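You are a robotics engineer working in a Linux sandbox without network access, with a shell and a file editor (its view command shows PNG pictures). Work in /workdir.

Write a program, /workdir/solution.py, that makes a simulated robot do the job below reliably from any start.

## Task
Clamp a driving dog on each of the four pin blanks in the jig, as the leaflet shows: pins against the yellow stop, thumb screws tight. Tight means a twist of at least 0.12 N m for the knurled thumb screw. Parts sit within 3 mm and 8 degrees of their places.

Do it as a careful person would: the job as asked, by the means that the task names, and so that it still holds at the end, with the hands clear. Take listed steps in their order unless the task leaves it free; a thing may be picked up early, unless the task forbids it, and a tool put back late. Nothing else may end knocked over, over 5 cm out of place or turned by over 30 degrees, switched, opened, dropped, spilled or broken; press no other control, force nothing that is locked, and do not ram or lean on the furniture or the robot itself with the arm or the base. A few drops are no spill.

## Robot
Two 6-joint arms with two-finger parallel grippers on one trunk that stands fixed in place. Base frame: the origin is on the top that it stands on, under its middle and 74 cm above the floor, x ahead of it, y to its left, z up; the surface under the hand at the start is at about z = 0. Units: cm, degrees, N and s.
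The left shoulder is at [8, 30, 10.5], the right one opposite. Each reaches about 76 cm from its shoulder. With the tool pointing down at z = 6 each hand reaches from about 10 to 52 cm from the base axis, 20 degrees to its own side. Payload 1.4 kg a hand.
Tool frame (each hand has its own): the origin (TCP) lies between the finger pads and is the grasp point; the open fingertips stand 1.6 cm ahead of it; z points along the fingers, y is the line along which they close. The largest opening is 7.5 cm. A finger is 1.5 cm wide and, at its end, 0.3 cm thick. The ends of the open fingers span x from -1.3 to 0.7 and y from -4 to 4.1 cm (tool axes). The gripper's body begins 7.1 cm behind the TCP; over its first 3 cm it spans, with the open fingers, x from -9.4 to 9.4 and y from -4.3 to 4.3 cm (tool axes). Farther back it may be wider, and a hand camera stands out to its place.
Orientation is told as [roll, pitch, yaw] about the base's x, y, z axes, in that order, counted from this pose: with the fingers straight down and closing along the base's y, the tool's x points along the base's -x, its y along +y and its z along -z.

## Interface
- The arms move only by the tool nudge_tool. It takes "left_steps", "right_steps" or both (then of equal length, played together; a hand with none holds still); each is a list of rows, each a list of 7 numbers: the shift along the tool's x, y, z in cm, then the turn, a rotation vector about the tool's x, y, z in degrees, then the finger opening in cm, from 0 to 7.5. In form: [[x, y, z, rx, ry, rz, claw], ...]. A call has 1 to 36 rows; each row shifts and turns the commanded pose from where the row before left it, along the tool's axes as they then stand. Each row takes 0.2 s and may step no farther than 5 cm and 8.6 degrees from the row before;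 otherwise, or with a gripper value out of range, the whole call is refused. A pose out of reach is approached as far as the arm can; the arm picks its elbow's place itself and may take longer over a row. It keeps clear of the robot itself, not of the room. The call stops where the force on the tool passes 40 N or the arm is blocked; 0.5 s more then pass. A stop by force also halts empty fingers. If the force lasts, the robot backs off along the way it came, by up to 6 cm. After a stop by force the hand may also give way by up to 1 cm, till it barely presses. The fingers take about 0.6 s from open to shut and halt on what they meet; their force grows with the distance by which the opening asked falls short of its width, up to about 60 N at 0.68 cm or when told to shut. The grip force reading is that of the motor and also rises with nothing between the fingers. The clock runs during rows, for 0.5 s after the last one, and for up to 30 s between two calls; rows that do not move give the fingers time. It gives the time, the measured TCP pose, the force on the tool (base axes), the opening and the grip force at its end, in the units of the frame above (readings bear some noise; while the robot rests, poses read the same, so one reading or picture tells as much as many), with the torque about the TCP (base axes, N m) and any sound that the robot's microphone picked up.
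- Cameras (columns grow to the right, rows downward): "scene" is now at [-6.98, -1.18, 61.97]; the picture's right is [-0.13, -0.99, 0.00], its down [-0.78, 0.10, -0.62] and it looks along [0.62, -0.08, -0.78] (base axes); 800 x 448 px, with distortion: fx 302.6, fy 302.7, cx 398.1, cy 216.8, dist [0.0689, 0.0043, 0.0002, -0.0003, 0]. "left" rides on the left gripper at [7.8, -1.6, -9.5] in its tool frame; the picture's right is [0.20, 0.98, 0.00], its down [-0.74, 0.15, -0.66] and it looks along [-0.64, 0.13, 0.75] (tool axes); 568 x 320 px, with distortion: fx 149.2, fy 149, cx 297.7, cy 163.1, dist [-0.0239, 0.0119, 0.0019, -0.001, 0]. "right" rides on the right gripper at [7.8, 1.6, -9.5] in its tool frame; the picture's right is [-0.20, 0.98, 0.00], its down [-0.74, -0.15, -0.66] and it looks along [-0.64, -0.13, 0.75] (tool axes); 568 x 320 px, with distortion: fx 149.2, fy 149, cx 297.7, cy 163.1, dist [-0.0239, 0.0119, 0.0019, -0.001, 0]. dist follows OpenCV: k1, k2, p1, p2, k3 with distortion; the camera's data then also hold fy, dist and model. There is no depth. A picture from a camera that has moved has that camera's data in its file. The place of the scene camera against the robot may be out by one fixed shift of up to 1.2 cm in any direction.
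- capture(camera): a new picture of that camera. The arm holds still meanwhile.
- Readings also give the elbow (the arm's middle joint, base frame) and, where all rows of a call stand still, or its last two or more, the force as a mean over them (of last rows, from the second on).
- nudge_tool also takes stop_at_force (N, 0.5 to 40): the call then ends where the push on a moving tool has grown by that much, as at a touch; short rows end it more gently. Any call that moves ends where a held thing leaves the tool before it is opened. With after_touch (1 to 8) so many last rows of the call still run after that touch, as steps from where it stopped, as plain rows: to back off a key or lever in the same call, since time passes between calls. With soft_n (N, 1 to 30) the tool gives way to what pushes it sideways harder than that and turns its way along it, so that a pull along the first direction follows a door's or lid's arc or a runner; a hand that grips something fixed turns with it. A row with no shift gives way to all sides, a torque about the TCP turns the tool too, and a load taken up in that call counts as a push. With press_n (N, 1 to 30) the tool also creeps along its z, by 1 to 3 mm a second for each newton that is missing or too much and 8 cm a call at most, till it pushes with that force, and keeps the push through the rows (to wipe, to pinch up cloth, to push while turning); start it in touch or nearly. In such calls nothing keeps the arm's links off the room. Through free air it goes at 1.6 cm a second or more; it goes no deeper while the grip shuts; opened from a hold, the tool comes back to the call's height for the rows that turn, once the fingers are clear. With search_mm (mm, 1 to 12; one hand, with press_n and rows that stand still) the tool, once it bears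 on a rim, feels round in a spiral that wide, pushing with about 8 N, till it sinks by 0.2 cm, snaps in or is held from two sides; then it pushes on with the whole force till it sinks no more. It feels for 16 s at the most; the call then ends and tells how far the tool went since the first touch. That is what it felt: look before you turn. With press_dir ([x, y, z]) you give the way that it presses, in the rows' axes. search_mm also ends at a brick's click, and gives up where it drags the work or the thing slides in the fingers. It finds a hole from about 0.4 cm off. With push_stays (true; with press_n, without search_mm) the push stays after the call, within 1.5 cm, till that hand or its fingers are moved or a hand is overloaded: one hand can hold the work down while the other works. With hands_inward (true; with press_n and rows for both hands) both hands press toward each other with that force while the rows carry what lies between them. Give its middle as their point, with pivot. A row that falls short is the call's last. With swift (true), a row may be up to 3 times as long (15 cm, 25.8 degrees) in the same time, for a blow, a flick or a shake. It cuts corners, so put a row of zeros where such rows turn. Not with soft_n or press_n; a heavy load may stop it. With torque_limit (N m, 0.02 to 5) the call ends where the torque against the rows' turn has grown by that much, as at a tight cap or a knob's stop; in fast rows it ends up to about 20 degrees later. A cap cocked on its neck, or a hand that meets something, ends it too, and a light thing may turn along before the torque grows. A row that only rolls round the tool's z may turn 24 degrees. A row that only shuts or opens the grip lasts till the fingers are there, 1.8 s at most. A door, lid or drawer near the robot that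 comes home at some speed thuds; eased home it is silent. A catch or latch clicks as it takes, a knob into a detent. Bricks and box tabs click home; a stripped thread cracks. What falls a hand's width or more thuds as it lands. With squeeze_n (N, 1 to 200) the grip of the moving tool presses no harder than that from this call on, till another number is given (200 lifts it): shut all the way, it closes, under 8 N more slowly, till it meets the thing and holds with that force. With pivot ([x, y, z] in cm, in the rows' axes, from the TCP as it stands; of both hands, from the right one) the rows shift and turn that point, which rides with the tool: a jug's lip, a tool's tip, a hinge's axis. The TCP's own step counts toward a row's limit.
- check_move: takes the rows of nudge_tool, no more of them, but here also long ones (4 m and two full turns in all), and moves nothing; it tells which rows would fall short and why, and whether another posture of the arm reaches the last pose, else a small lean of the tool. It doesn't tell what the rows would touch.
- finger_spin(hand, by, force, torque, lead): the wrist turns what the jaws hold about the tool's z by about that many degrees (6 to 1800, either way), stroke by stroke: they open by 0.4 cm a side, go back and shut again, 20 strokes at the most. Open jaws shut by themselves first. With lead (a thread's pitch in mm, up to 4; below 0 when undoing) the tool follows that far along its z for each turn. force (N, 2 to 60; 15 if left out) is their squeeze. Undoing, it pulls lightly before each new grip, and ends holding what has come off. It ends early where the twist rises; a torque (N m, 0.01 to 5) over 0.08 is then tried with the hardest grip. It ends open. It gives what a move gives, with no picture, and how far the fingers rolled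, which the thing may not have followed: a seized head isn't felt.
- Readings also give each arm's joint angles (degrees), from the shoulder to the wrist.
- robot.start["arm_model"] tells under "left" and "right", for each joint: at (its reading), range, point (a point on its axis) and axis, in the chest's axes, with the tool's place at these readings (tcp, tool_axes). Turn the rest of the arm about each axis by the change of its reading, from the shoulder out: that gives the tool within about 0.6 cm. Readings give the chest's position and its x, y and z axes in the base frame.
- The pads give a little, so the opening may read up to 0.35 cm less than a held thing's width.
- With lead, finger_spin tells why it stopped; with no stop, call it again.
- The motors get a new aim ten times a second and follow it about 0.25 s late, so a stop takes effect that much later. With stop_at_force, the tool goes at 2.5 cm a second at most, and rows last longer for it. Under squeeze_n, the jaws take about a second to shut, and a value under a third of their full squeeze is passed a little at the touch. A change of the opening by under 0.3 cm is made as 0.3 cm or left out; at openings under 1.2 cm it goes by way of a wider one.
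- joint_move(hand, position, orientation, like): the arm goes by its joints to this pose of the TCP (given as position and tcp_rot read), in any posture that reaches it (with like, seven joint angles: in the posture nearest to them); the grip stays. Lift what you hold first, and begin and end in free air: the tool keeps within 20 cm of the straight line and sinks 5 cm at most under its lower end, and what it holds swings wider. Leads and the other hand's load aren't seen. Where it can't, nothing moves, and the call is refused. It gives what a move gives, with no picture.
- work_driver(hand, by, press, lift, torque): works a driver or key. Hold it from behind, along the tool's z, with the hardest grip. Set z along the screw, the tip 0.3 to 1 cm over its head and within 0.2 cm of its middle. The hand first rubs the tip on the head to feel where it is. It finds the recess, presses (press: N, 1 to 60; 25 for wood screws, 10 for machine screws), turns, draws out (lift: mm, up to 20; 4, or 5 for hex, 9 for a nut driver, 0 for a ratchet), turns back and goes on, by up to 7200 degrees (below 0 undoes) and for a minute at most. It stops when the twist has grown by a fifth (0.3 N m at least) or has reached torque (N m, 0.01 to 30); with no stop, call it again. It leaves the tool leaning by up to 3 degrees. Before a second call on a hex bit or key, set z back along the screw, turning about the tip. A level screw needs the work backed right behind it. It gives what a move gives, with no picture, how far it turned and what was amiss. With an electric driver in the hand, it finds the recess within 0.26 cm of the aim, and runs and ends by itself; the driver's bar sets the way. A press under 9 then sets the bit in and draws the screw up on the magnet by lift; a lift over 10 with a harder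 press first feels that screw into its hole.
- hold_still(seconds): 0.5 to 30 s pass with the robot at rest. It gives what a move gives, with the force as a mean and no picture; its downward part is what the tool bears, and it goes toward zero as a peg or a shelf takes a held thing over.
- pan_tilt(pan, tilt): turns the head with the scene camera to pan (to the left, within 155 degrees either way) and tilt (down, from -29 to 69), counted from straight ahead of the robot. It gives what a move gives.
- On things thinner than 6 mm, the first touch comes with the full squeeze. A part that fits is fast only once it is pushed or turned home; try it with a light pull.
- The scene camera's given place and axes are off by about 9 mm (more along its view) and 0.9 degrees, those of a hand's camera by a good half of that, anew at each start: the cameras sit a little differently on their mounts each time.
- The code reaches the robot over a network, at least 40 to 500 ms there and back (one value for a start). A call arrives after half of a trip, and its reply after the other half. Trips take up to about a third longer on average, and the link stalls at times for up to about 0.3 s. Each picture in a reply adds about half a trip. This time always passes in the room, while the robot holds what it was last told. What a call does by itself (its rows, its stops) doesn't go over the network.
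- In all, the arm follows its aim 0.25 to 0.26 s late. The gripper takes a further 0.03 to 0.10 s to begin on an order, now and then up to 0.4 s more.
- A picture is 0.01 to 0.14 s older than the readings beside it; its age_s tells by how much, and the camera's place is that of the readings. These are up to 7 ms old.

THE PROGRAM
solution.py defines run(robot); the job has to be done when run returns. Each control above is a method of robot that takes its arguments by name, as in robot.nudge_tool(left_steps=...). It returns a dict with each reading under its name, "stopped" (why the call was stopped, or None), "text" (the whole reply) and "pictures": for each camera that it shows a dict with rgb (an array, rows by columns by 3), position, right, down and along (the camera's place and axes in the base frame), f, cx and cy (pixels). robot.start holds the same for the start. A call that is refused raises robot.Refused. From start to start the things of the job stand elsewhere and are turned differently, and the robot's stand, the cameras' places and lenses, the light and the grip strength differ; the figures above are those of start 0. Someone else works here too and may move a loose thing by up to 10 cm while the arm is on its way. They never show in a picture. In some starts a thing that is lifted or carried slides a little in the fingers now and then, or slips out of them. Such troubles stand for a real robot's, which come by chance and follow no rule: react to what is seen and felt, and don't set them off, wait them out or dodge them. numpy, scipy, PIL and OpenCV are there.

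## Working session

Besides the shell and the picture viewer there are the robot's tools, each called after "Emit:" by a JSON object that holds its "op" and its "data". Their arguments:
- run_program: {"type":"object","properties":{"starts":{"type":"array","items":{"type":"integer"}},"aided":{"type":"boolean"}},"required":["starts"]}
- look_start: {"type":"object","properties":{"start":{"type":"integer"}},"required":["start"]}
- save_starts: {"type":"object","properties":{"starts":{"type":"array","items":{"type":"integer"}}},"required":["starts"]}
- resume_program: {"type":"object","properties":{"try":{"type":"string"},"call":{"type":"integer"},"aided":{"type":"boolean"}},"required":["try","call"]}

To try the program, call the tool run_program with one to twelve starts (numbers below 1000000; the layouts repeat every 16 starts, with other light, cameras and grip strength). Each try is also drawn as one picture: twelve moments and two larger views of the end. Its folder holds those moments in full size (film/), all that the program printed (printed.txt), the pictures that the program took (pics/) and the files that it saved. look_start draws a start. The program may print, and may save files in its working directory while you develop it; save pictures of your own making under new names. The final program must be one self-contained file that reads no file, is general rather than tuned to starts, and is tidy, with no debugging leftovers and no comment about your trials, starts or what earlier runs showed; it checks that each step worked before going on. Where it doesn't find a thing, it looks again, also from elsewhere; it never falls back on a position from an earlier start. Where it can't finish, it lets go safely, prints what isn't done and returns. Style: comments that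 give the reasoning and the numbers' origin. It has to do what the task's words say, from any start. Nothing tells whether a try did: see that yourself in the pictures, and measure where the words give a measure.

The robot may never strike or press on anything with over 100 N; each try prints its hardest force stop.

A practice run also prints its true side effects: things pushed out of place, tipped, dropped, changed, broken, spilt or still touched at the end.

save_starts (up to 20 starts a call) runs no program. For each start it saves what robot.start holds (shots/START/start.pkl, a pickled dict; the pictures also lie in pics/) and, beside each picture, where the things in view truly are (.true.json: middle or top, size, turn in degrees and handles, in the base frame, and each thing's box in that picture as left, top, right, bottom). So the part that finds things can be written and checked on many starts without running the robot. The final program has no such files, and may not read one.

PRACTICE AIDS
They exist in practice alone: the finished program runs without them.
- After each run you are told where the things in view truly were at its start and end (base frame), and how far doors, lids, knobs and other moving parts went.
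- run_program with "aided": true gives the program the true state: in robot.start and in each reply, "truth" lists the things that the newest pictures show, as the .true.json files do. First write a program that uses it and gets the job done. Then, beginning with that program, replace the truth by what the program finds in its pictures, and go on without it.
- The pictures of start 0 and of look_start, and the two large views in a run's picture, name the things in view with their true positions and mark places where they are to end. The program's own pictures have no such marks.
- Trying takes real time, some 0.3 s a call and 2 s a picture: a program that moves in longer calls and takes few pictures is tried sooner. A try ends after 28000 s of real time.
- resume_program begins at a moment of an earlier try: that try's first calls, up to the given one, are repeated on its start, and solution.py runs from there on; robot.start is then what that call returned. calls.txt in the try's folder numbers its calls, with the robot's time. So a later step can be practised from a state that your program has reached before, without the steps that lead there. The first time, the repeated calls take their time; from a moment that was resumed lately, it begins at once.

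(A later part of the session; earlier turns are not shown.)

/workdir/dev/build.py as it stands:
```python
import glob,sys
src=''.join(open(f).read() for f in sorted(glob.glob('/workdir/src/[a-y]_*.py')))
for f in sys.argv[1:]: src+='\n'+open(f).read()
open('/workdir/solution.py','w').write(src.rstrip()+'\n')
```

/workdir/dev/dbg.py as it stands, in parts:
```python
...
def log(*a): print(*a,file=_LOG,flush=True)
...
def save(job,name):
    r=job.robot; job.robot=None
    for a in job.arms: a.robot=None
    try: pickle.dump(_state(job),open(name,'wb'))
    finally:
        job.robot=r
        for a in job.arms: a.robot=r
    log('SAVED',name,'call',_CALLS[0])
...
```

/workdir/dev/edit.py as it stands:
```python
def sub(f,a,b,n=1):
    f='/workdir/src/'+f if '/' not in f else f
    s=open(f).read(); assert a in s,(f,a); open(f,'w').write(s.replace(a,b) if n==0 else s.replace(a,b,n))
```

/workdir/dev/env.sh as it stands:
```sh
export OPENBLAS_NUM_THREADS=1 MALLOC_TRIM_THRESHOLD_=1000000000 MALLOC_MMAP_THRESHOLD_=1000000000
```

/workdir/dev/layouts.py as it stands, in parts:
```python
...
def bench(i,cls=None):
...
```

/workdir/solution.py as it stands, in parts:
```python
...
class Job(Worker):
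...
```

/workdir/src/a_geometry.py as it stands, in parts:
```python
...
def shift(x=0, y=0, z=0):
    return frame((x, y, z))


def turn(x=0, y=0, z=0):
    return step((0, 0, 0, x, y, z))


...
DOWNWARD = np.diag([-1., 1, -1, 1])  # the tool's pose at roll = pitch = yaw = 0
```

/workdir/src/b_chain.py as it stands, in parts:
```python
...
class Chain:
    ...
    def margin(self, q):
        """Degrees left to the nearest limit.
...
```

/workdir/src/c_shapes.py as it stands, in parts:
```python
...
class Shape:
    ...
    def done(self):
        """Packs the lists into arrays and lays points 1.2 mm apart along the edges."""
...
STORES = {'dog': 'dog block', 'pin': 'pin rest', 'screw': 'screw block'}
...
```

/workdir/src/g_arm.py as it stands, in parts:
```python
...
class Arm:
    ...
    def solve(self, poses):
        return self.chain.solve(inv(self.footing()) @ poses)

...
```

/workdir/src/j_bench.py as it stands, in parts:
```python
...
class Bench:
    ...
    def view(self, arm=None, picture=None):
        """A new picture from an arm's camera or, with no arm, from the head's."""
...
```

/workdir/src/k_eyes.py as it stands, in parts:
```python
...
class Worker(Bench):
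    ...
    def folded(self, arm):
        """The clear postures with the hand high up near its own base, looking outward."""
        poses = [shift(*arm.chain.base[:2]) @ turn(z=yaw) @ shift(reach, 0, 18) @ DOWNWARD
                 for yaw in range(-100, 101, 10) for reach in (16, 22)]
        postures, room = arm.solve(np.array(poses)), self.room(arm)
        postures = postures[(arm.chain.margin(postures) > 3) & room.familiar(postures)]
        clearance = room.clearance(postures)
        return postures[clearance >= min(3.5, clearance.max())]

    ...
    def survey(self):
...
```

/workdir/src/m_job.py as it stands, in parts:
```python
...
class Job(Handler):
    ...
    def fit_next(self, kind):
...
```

```bash
cd /workdir; cat dev/dbg.py dev/dry.py dev/layouts.py dev/post.py dev/edit.py dev/x5.py
```

```text
# ---- dev hooks
import pickle, time, traceback, os
np.set_printoptions(precision=2,suppress=True,linewidth=200)
_LOG=open('log.txt','w')
def log(*a): print(*a,file=_LOG,flush=True)
_N=[0]; _CUR={}
def _wrap(cls,name,after=None,before=None):
    f=getattr(cls,name)
    def g(self,*a,**k):
        if before: before(self,*a,**k)
        r=f(self,*a,**k)
        if after: after(self,r,*a,**k)
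        return r
    setattr(cls,name,g)
def _flush():
    if 'im' in _CUR:
        cv2.imwrite(_CUR['name'],_CUR['im'][::-1,::-1] if _CUR['flip'] else _CUR['im'],[1,85]); _CUR.clear()
def _view(self,v,arm=None,picture=None):
    _flush(); _N[0]+=1
    s=3 if arm else 2
    _CUR.update(s=s,name=f'v{_N[0]:03d}.jpg',flip=bool(arm),im=cv2.resize(np.clip(v.image[...,::-1]*1.15,0,255).astype(np.uint8),None,fx=s,fy=s,interpolation=cv2.INTER_CUBIC))
    log(f'-- view {_N[0]} {arm.side if arm else "scene"} call {_CALLS[0]}', arm.pose()[:3,3] if arm else '')
_wrap(Bench,'view',_view)
def _paint(view,group,col):
    if 'im' not in _CUR: return
    P,S=view.outline(group,2.5); M=inv(view.eye.pose())@group[0].pose(); s=_CUR['s']
    for u in view.pixels(apply(M,P)):
        cv2.circle(_CUR['im'],tuple(np.rint(((u+.5)*s-.5)*16).astype(int)),13,col,-1,cv2.LINE_AA,4)
_spot=Worker.spot
def spot(self,view,thing,*spreads,group=None,**k):
    was=inv(view.eye.pose())@thing.pose()
    r=_spot(self,view,thing,*spreads,group=group,**k)
    now=inv(view.eye.pose())@thing.pose()
    if r: log(f'   {thing.kind} q={r.quality:.2f} n={r.count} s={r.surprise:.1f} moved',gap(was,now),*(('in jig',(inv(self.jig.pose())@thing.pose())[:3,3],(inv(self.jig.pose())@thing.pose())[:3,2 if thing.kind=='screw' else 0]*57.3) if thing.kind in STORES and thing.parent not in self.stores.values() else ('z',thing.pose()[2,3].round(2))))
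    else:
        f=view.fit(group or [thing]); log(f'   {thing.kind} NOT SEEN q={f.quality:.2f} n={f.count} s={f.surprise:.1f}')
    _paint(view,group or [thing],(0,255,0) if r else (0,0,255))
    return r
Worker.spot=spot
_wrap(Bench,'find',lambda s,r,t,v:log('   find',t.kind,r,t.pose()[:2,3] if t.known() else '',np.degrees(np.arctan2(*t.pose()[1::-1,0])).round(1) if t.known() else ''))
_wrap(Arm,'move',lambda s,r,p,*a,**k:log(f'      move {s.side} n={len(p)} short',r,'q',s.q.round(1),'tw',s.twist,'w',s.width,'lead',s.lead.ravel()) )
_wrap(Arm,'trim',lambda s,r,*a,**k:log(f'   trim left {r:.3f}'))
_wrap(Arm,'grip',lambda s,r,*a,**k:log(f'   grip {r}'))
_wrap(Handler,'probe',lambda s,r,*a,**k:log(f'   ENTER depth {r:.2f}'))
_wrap(Job,'plan',lambda s,r,*a,**k:log(f'PLAN {r[0].part.kind} {s.parts[r[0].part.kind].index(r[0].part)} -> {r[1]} {r[0].arm.side} w={r[0].width} hold',r[0].hold[:3,3],'z',(r[0].part.pose()@r[0].hold)[:3,2]))
_wrap(Job,'turning_grasp',lambda s,r,*a:log('TURN',r[0].arm.side,len(r[1]),'z',r[1][0][:3,2]))
_wrap(Job,'sliding_grasp',lambda s,r,*a:log('SLIDE',r[0].arm.side,'stroke',round(r[1],2),'z',r[0].hold[:3,2]))
_CALLS=[0]; _REC=[]
_wrap(Arm,'send',lambda s,r,c,*a,**k:_REC.append(('send',s.side,np.array(c),np.array(r[s.side+'_joint angles'])[JOINTS],r[s.side+'_ft_force'],r[s.side+'_moment'],r['clock'])))
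_wrap(Arm,'read',lambda s,r,*a:_REC.append(('read',s.side,s.q.copy(),s.reading.copy(),s.held and s.held.kind)))
_wrap(View,'accept',lambda s,r,t,f:_REC.append(('fit',getattr(s.eye.parent,'side',None),t.kind,f.pose,f.weight,f.pull,s.eye.local(),t.pose())))
class Spy:
    def __init__(s,r): s.__dict__['r']=r
    def __getattr__(s,n):
        f=getattr(s.r,n)
        if n in('start','Refused'): return f
        def g(**k):
            _CALLS[0]+=1; r=f(**k)
            if r.get('stopped'): log('STOPPED',r['stopped'])
            t=[l for l in r.get('text','').split('\n') if l and not l.startswith(('clock','left_','right_','chest','head pan','left joints allow','right joints allow'))]
            if t and n!='capture': log('   TEXT',' | '.join(t)[:400])
            s.__dict__['last']=r
            return r
        return g
def save(job,name):
    r=job.robot; job.robot=None
    for a in job.arms: a.robot=None
    try: pickle.dump(_state(job),open(name,'wb'))
    finally:
        job.robot=r
        for a in job.arms: a.robot=r
    log('SAVED',name,'call',_CALLS[0])
def _state(job):
    things=[job.overhead.parent,job.overhead]+job.things+[t for a in job.arms for t in (a.eye,a.fingers,a.stand)]
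    objs=[job.belief]+job.arms+things
    ref=lambda o: None if o is None else [k for k,x in enumerate(objs) if x is o][0]
    return dict(start={k:v for k,v in job._start.items()},x=job.belief.x,cov=job.belief.cov,things=[(ref(t.parent),t.nominal) for t in things],
        arms=[{**{k:v for k,v in a.__dict__.items() if isinstance(v,(np.ndarray,float,int))},'held':ref(a.held)} for a in job.arms],
        fitted={k:{y:ref(p) for y,p in d.items()} for k,d in job.fitted.items()},done=job.done,calls=_CALLS[0])
def restore(robot,st):
    class F: start=st['start']
    job=Job(F); job.robot=robot; job._start=st['start']
    things=[job.overhead.parent,job.overhead]+job.things+[t for a in job.arms for t in (a.eye,a.fingers,a.stand)]
    objs=[job.belief]+job.arms+things
    job.belief.x,job.belief.cov=st['x'],st['cov']
    for t,(p,n) in zip(things,st['things']): t.parent,t.nominal=None if p is None else objs[p],n
    for a,d in zip(job.arms,st['arms']):
        a.__dict__.update(d); a.robot=robot; a.held=None if d['held'] is None else objs[d['held']]
    job.fitted={k:{y:objs[p] for y,p in d.items()} for k,d in st['fitted'].items()}
    _CALLS[0]=st['calls']; job.done=st['done']
    return job
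def guarded(f):
    def run(robot):
        t=time.time()
        try: f(Spy(robot))
        except Exception: log(traceback.format_exc()); print(traceback.format_exc()[-400:])
        pickle.dump(_REC,open('rec.pkl','wb'))
        _flush(); print('calls',_CALLS[0],'views',_N[0],'real',round(time.time()-t),'cpu',round(time.process_time()))
    return run
"""dry run: ideal joints, no pictures; tests the planning on the saved layouts"""
from layouts import *
class Ideal:
    class Refused(Exception): pass
    def __init__(s,st): s.start=st
def dry(i,kinds=('dog','pin','screw')):
    t0=time.time(); j=bench(i,Job); LEAFS={}
    worst=[9,None]; rows=[0]
    def move(self,postures,**k):
        postures=np.array(postures); assert np.isfinite(postures).all()
        rows[0]+=len(postures)+4
        c=Room(j,self,self.width,[p for k in j.parts.values() for p in k if norm((p.pose()-self.pose())[:3,3])<8]).clearance(postures).min()
        if c<worst[0]: worst[:]=round(c,2),sys._getframe(3).f_code.co_name
        self.q=postures[-1]; self.twist=.1
        if self.claw==0 and not self.held:
            j.n+=1; self.twist=.5*(j.n>2)
    Arm.move=move; Arm.error=lambda s,l,w:np.zeros(6); Arm.relax=lambda s:None; Arm.trim=lambda s,*a,**k:0
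    def op(s,w): s.held=None; s.width=s.claw=w
    def grip(s,f): s.width=j.w; s.claw=0; return j.w
    Arm.open=op; Arm.grip=grip
    Job.look=lambda s,*a:None; Job.see_home=lambda s,*a:None; Job.spot=lambda s,*a,**k:True
    def reach(s,g): j.w=g.width; j.n=0; Handler.reach(s,g)
    Job.reach=reach
    def tg(s,arms,screw):
        r=TG(s,arms,screw); screw.nominal[2,3]=SCREWED_HOME; print(f' turn{r[0].arm.side[0]}{len(r[1])}/{angle(r[1][0][:3,2],-UP):.0f}',end=''); return r
    def sg(s,*a):
        r=SG(s,*a); print(f' slide{r[0].arm.side[0]}{r[1]:.1f}/{angle(r[0].hold[:3,2],-UP):.0f}',end=''); return r
    def pl(s,kind):
        g,y=PL(s,kind); print(f' | {g.arm.side[0]}{STATIONS.index(y)} w{g.width} a{g.hold[0,3]:.1f} l{angle((g.part.pose()@g.hold)[:3,2],-UP):.0f}',end=''); return g,y
    Job.turning_grasp,Job.sliding_grasp,Job.plan=tg,sg,pl
    print('layout',i,'leaflet',j.leaflet.known())
    try:
        for kind in kinds:
            print('  ',kind,end='')
            while len(j.done[kind])<4: j.fit_next(kind)
            print()
    except Trouble as e:
        import traceback; print('\n   TROUBLE',e,[f.name for f in traceback.extract_tb(e.__traceback__)])
    print('   worst',worst,'rows',rows[0],'time',round(time.time()-t0),flush=True)
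    return j
TG,SG,PL=Job.turning_grasp,Job.sliding_grasp,Job.plan
if __name__=='__main__':
    for i in sys.argv[1:]: dry(int(i))
from show import *
LEAF={1:(55,-13,-90),4:(56.3,-13.4,-91),5:(60.2,-18.8,-103),7:(56.6,-25.1,-92),8:(54.7,-13,-97),12:(46,-26,-78)}
def bench(i,cls=None):
    st=start_of(i); b=(cls or Bench)(Fake(st)); v=b.view(None,st['pictures']['scene'])
    b.find(b.jig,v); b.find(b.leaflet,v)
    for th in b.stores.values():
        T=[x for x in truth_of(i) if x['name'].startswith(th.kind)]
        if T: th.put(b.belief,shift(*T[0]['centre'][:2])@turn(z=T[0]['yaw']),ON_TABLE)
        else: b.find(th,v)
    return b
from show import *
_o=open
def open_(p,*a): return _o('/tmp/log.txt',*a) if p=='log.txt' else _o(p,*a)
exec(compile(_o('/workdir/dev/dbg.py').read().replace("open('log.txt','w')","sys.stdout"),'dbg','exec'),globals())
def pic(run,name):
    d=json.load(open(f'/workdir/runs/{run}/pics/{name}.json')); d['rgb']=cv2.imread(f'/workdir/runs/{run}/pics/{name}.png')[...,::-1]
    return d
def load(run,name):
    st=pickle.load(open(f'/workdir/runs/{run}/{name}','rb')); return restore(None,st)
def sub(f,a,b,n=1):
    f='/workdir/src/'+f if '/' not in f else f
    s=open(f).read(); assert a in s,(f,a); open(f,'w').write(s.replace(a,b) if n==0 else s.replace(a,b,n))
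@guarded
def run(robot):
    job=Job(robot); job._start=robot.start
    job.survey(); rng=np.random.default_rng(2)
    def see(arm):
        arm.belief.loosen(arm.offset,.25)
        v=job.look(arm); job.spot(v,job.jig)
    for arm in job.arms[::-1]:
        job.park(job.arms[arm is job.arms[0]],[job.jig.pose()[:3,3]])
        arm.open(3)
        for k in range(11):
            for _ in range(500):
                pose=job.jig.pose()@shift(rng.uniform(-12,2),rng.uniform(-12,12),rng.uniform(12,17))@turn(z=rng.uniform(-180,180))@DOWNWARD@turn(rng.normal(0,15),rng.normal(0,20))
                q=arm.solve(pose)
                if arm.chain.margin(q)>10 and job.room(arm).clearance(q[None])[0]>3.5: break
            job.go(arm,q); see(arm)
            for n in range(3):
                arm.move([arm.angles()+rng.choice([-1,0,1],6)*rng.choice([.4,1.],6)*(.6,.6,.8,1.2,1.5,1.5)]); see(arm)
```

```bash
cd /workdir; cat dev/lib.py dev/show.py; ls start0 start0/pics runs/019* | head -60; cd dev; . ./env.sh; cat > /tmp/t.py <<'E'
from layouts import *
b=bench(4,Job); a=b.arms[1]
print(a.chain.low,a.chain.high)
for lean in (0,15,30,45):
  for z in (14,18,22,26,30):
    print(lean,z,[round(float(a.chain.margin(a.solve(shift(*a.chain.base[:2])@shift(r,0,z)@turn(y=-lean)@DOWNWARD)))) for r in (12,16,20,24,28,32)])
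E
PYTHONPATH=. python /tmp/t.py
```

```text
"""dev helper: load the src modules into one namespace"""
import glob, os, sys, pickle, json, time
os.environ.setdefault('OPENBLAS_NUM_THREADS','1')
for _f in sorted(glob.glob('/workdir/src/[a-y]_*.py')):
    exec(compile(open(_f).read(),_f,'exec'),globals())
np.set_printoptions(precision=2,suppress=True,linewidth=200)
def start_of(i): return pickle.load(open(f'/workdir/shots/{i}/start.pkl','rb'))
def truth_of(i):
    out={}
    for c in ('scene','left','right'):
        for t in json.load(open(f'/workdir/shots/{i}/pics/000_{c}.true.json'))['things']: out[(t['name'],*t['centre'])]=t
    return list(out.values())
def tile(ims,cols,out='/tmp/a.jpg'):
    h=max(i.shape[0] for i in ims); w=max(i.shape[1] for i in ims)
    ims=[np.pad(i,((0,h-i.shape[0]),(0,w-i.shape[1]),(0,0))) for i in ims]
    while len(ims)%cols: ims.append(np.zeros_like(ims[0]))
    cv2.imwrite(out,np.vstack([np.hstack(ims[r:r+cols]) for r in range(0,len(ims),cols)]),[1,90])
from lib import *
def draw(view,items,s=2,crop=None,flip=None):
    """items: (group, fit-or-None, colour)"""
    im=cv2.resize(np.clip(view.image[...,::-1]*1.15,0,255).astype(np.uint8),None,fx=s,fy=s,interpolation=cv2.INTER_CUBIC)
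    for g,f,col in items:
        P,S=view.outline(g,max(1.,4/s))
        M=f.pose if f is not None and f.count else inv(view.eye.pose())@g[0].pose()
        for u in view.pixels(apply(M,P)):
            cv2.circle(im,tuple(np.rint(((u+.5)*s-.5)*16).astype(int)),12,col,-1,cv2.LINE_AA,4)
    if crop: x,y,w,h=[int(v) for v in crop]; im=im[max(0,y*s):(y+h)*s,max(0,x*s):(x+w)*s]
    return im[::-1,::-1].copy() if (view.size[1]==320 if flip is None else flip) else im
class Fake:
    def __init__(s,st): s.start=st
STARTS=sorted(int(d) for d in os.listdir('/workdir/shots'))
runs/019_start4:
calls.txt
film
film.png
log.txt
pics
printed.txt
rec.pkl
solution.py
v001.jpg
v002.jpg
v003.jpg
v004.jpg
v005.jpg
v006.jpg
v007.jpg
v008.jpg
v009.jpg
v010.jpg
v011.jpg
v012.jpg
v013.jpg
v014.jpg
v015.jpg
v016.jpg
v017.jpg
v018.jpg
v019.jpg
v020.jpg
v021.jpg
v022.jpg
v023.jpg
v024.jpg
v025.jpg
v026.jpg
v027.jpg
v028.jpg
v029.jpg
v030.jpg
v031.jpg
v032.jpg
v033.jpg
v034.jpg
v035.jpg
v036.jpg
v037.jpg
v038.jpg
v039.jpg
v040.jpg
v041.jpg
v042.jpg
v043.jpg
v044.jpg
v045.jpg
v046.jpg
v047.jpg
v048.jpg
v049.jpg
v050.jpg
v051.jpgTraceback (most recent call last):
  File "/tmp/t.py", line 1, in <module>
    from layouts import *
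  File "/workdir/dev/layouts.py", line 1, in <module>
    from show import *
  File "/workdir/dev/show.py", line 1, in <module>
    from lib import *
  File "/workdir/dev/lib.py", line 5, in <module>
    exec(compile(open(_f).read(),_f,'exec'),globals())
    ~~~~^^^^^^^^^^^^^^^^^^^^^^^^^^^^^^^^^^^^^^^^^^^^^^
  File "/workdir/src/a_geometry.py", line 8, in <module>
    import cv2
ModuleNotFoundError: No module named 'cv2'
```

View /workdir/start0/pics/000_scene.png

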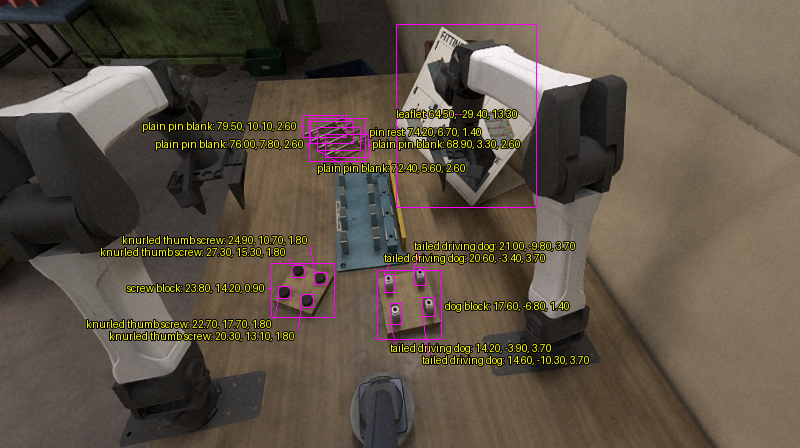

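```bash
cd /workdir/dev; . ./env.sh; echo 'export PYTHONPATH=$PYTHONPATH:/workdir/dev' >> env.sh; . ./env.sh; python /tmp/t.py
```

```text
[-148.  -88.    2.  -88.    2. -118.] [173. 118. 175.  88. 178. 118.]
0 14 [4, 7, 9, 9, 8, 5]
0 18 [-4, -2, 0, 0, -1, -5]
0 22 [-13, -11, -9, -10, -12, -17]
0 26 [-22, -20, -20, -21, -25, -99]
0 30 [-32, -31, -32, -37, -99, -99]
15 14 [7, 16, 20, 22, 23, 23]
15 18 [3, 8, 11, 13, 14, 14]
15 22 [-5, -1, 2, 4, 5, 4]
15 26 [-13, -9, -7, -6, -6, -8]
15 30 [-22, -19, -17, -17, -20, -99]
30 14 [-8, 1, 10, 20, 29, 38]
30 18 [-4, 4, 13, 21, 30, 32]
30 22 [1, 9, 15, 19, 21, 23]
30 26 [-3, 3, 7, 10, 12, 13]
30 30 [-10, -6, -2, 1, 2, 2]
45 14 [-24, -15, -5, 5, 15, 25]
45 18 [-18, -10, -2, 7, 16, 25]
45 22 [-12, -5, 2, 10, 18, 27]
45 26 [-6, 0, 7, 14, 22, 30]
45 30 [1, 6, 12, 18, 21, 24]
```

```bash
cd /workdir/dev; . ./env.sh; python - <<'E'
from edit import sub
sub('k_eyes.py',"""        poses = [shift(*arm.chain.base[:2]) @ turn(z=yaw) @ shift(reach, 0, 18) @ DOWNWARD
                 for yaw in range(-100, 101, 10) for reach in (16, 22)]""","""        poses = [shift(*arm.chain.base[:2]) @ turn(z=yaw) @ shift(reach, 0, height) @ turn(y=-lean) @ DOWNWARD
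                 for yaw in range(-100, 101, 10) for reach, height, lean in ((18, 18, 15), (25, 22, 25))]""")
E
(python dry.py 4 0 3 > /tmp/d1.txt 2>&1 &  python dry.py 6 12 15 > /tmp/d2.txt 2>&1; wait); cat /tmp/d1.txt /tmp/d2.txt
```

```text
layout 4 leaflet True
   dog | r0 w1.38 a0.0 l0 | r2 w1.38 a0.0 l8 | r1 w1.38 a0.0 l0 | r3 w1.38 a0.0 l8
   pin | l3 w1.2 a0.6 l8 slidel3.3/10 | l2 w1.2 a0.6 l8 slidel3.3/22 | l1 w1.2 a0.4 l15 slidel1.6/27 slidel1.7/27 | r0 w1.2 a0.3 l29 slider3.3/10
   screw | r1 w2.18 a-0.1 l8 turnr25/5 | r0 w2.18 a-0.2 l8 turnr25/5 | r2 w2.18 a-0.2 l8 turnr25/5 | r3 w2.18 a-0.3 l15 turnr25/5
   worst [np.float64(-0.01), 'dry'] rows 2607 time 80
layout 0 leaflet True
   dog | r3 w1.38 a-0.0 l30 | r2 w1.38 a-0.0 l23 | r0 w1.38 a-0.0 l8 | r1 w1.38 a-0.0 l15
   pin | l0 w1.2 a0.0 l51 slidel3.3/10 | l1 w1.2 a0.8 l60 slidel3.3/20 | l2 w1.2 a-6.9 l50 slidel3.3/22 | l3 w1.2 a-7.0 l60 slidel1.6/27 slidel1.7/27
   screw | r0 w2.18 a0.0 l15 turnr25/5 | r1 w2.18 a0.0 l23 turnr22/10
   TROUBLE out of reach of the right arm ['dry', 'fit_next', 'tighten', 'reach', 'reach', 'go']
   worst [np.float64(-0.01), 'dry'] rows 1505 time 51
layout 3 leaflet True
   dog | r2 w1.38 a0.0 l8 | r1 w1.38 a0.0 l8 | r3 w1.38 a0.0 l8 | r0 w1.38 a0.0 l15
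   pin | r2 w1.2 a1.5 l0
   TROUBLE there is no room to slide the pin ['dry', 'fit_next', 'push_home', 'sg', 'sliding_grasp']
   worst [np.float64(-0.61), 'reach'] rows 497 time 53
layout 6 leaflet True
   dog | r3 w1.38 a0.0 l8 | r1 w1.38 a0.0 l15 | r2 w1.38 a0.0 l15 | r0 w1.38 a0.0 l23
   pin | r0 w1.2 a0.6 l8 slider3.3/10 | r1 w1.2 a0.6 l12 slider3.3/10 | r2 w1.2 a0.6 l12 slider3.3/10 | r3 w1.2 a0.6 l12 slider3.3/10
   screw | r3 w2.18 a-0.0 l7 turnr25/5 | r1 w2.18 a-0.1 l7 turnr25/5 | r2 w2.18 a-0.0 l7 turnr25/5 | r0 w2.18 a-0.1 l15 turnr25/5
   worst [np.float64(-0.01), 'dry'] rows 2462 time 86
layout 12 leaflet True
   dog | r2 w1.38 a0.0 l8 | r3 w1.38 a0.0 l0 | r1 w1.38 a0.0 l8 | r0 w1.38 a0.0 l15
   pin | r3 w1.2 a0.7 l0 slider1.6/9 slider1.7/9 | r1 w1.2 a0.6 l8 slider3.3/10 | r0 w1.2 a0.6 l12 slider3.3/10
   TROUBLE no arm can bring a pin to an open station ['dry', 'fit_next', 'pl', 'plan']
   worst [np.float64(-0.01), 'dry'] rows 873 time 89
layout 15 leaflet True
   dog | r3 w1.38 a-0.0 l30
   TROUBLE no clear way for the right arm ['dry', 'fit_next', 'take', 'reach', 'reach', 'go', 'route']
   worst [np.float64(4.0), 'park'] rows 9 time 14
```

```bash
cd /workdir; . dev/env.sh; cat > dev/x6.py <<'E'
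@guarded
def run(robot):
    job=Job(robot); job._start=robot.start
    try:
        job.survey()
        for kind in STORES:
            while len(job.done[kind])<4:
                save(job,f'{kind}{len(job.done[kind])}.pkl')
                job.fit_next(kind)
        print('ALL DONE')
    except Trouble as e:
        log(traceback.format_exc()); print('TROUBLE',e,{k:len(v) for k,v in job.done.items()},[f.name for f in traceback.extract_tb(e.__traceback__)][1:])
        save(job,'trouble.pkl')
        job.view(); [job.view(a) for a in job.arms]
E
python dev/build.py dev/dbg.py dev/x6.py
```

```text
(no output)
```

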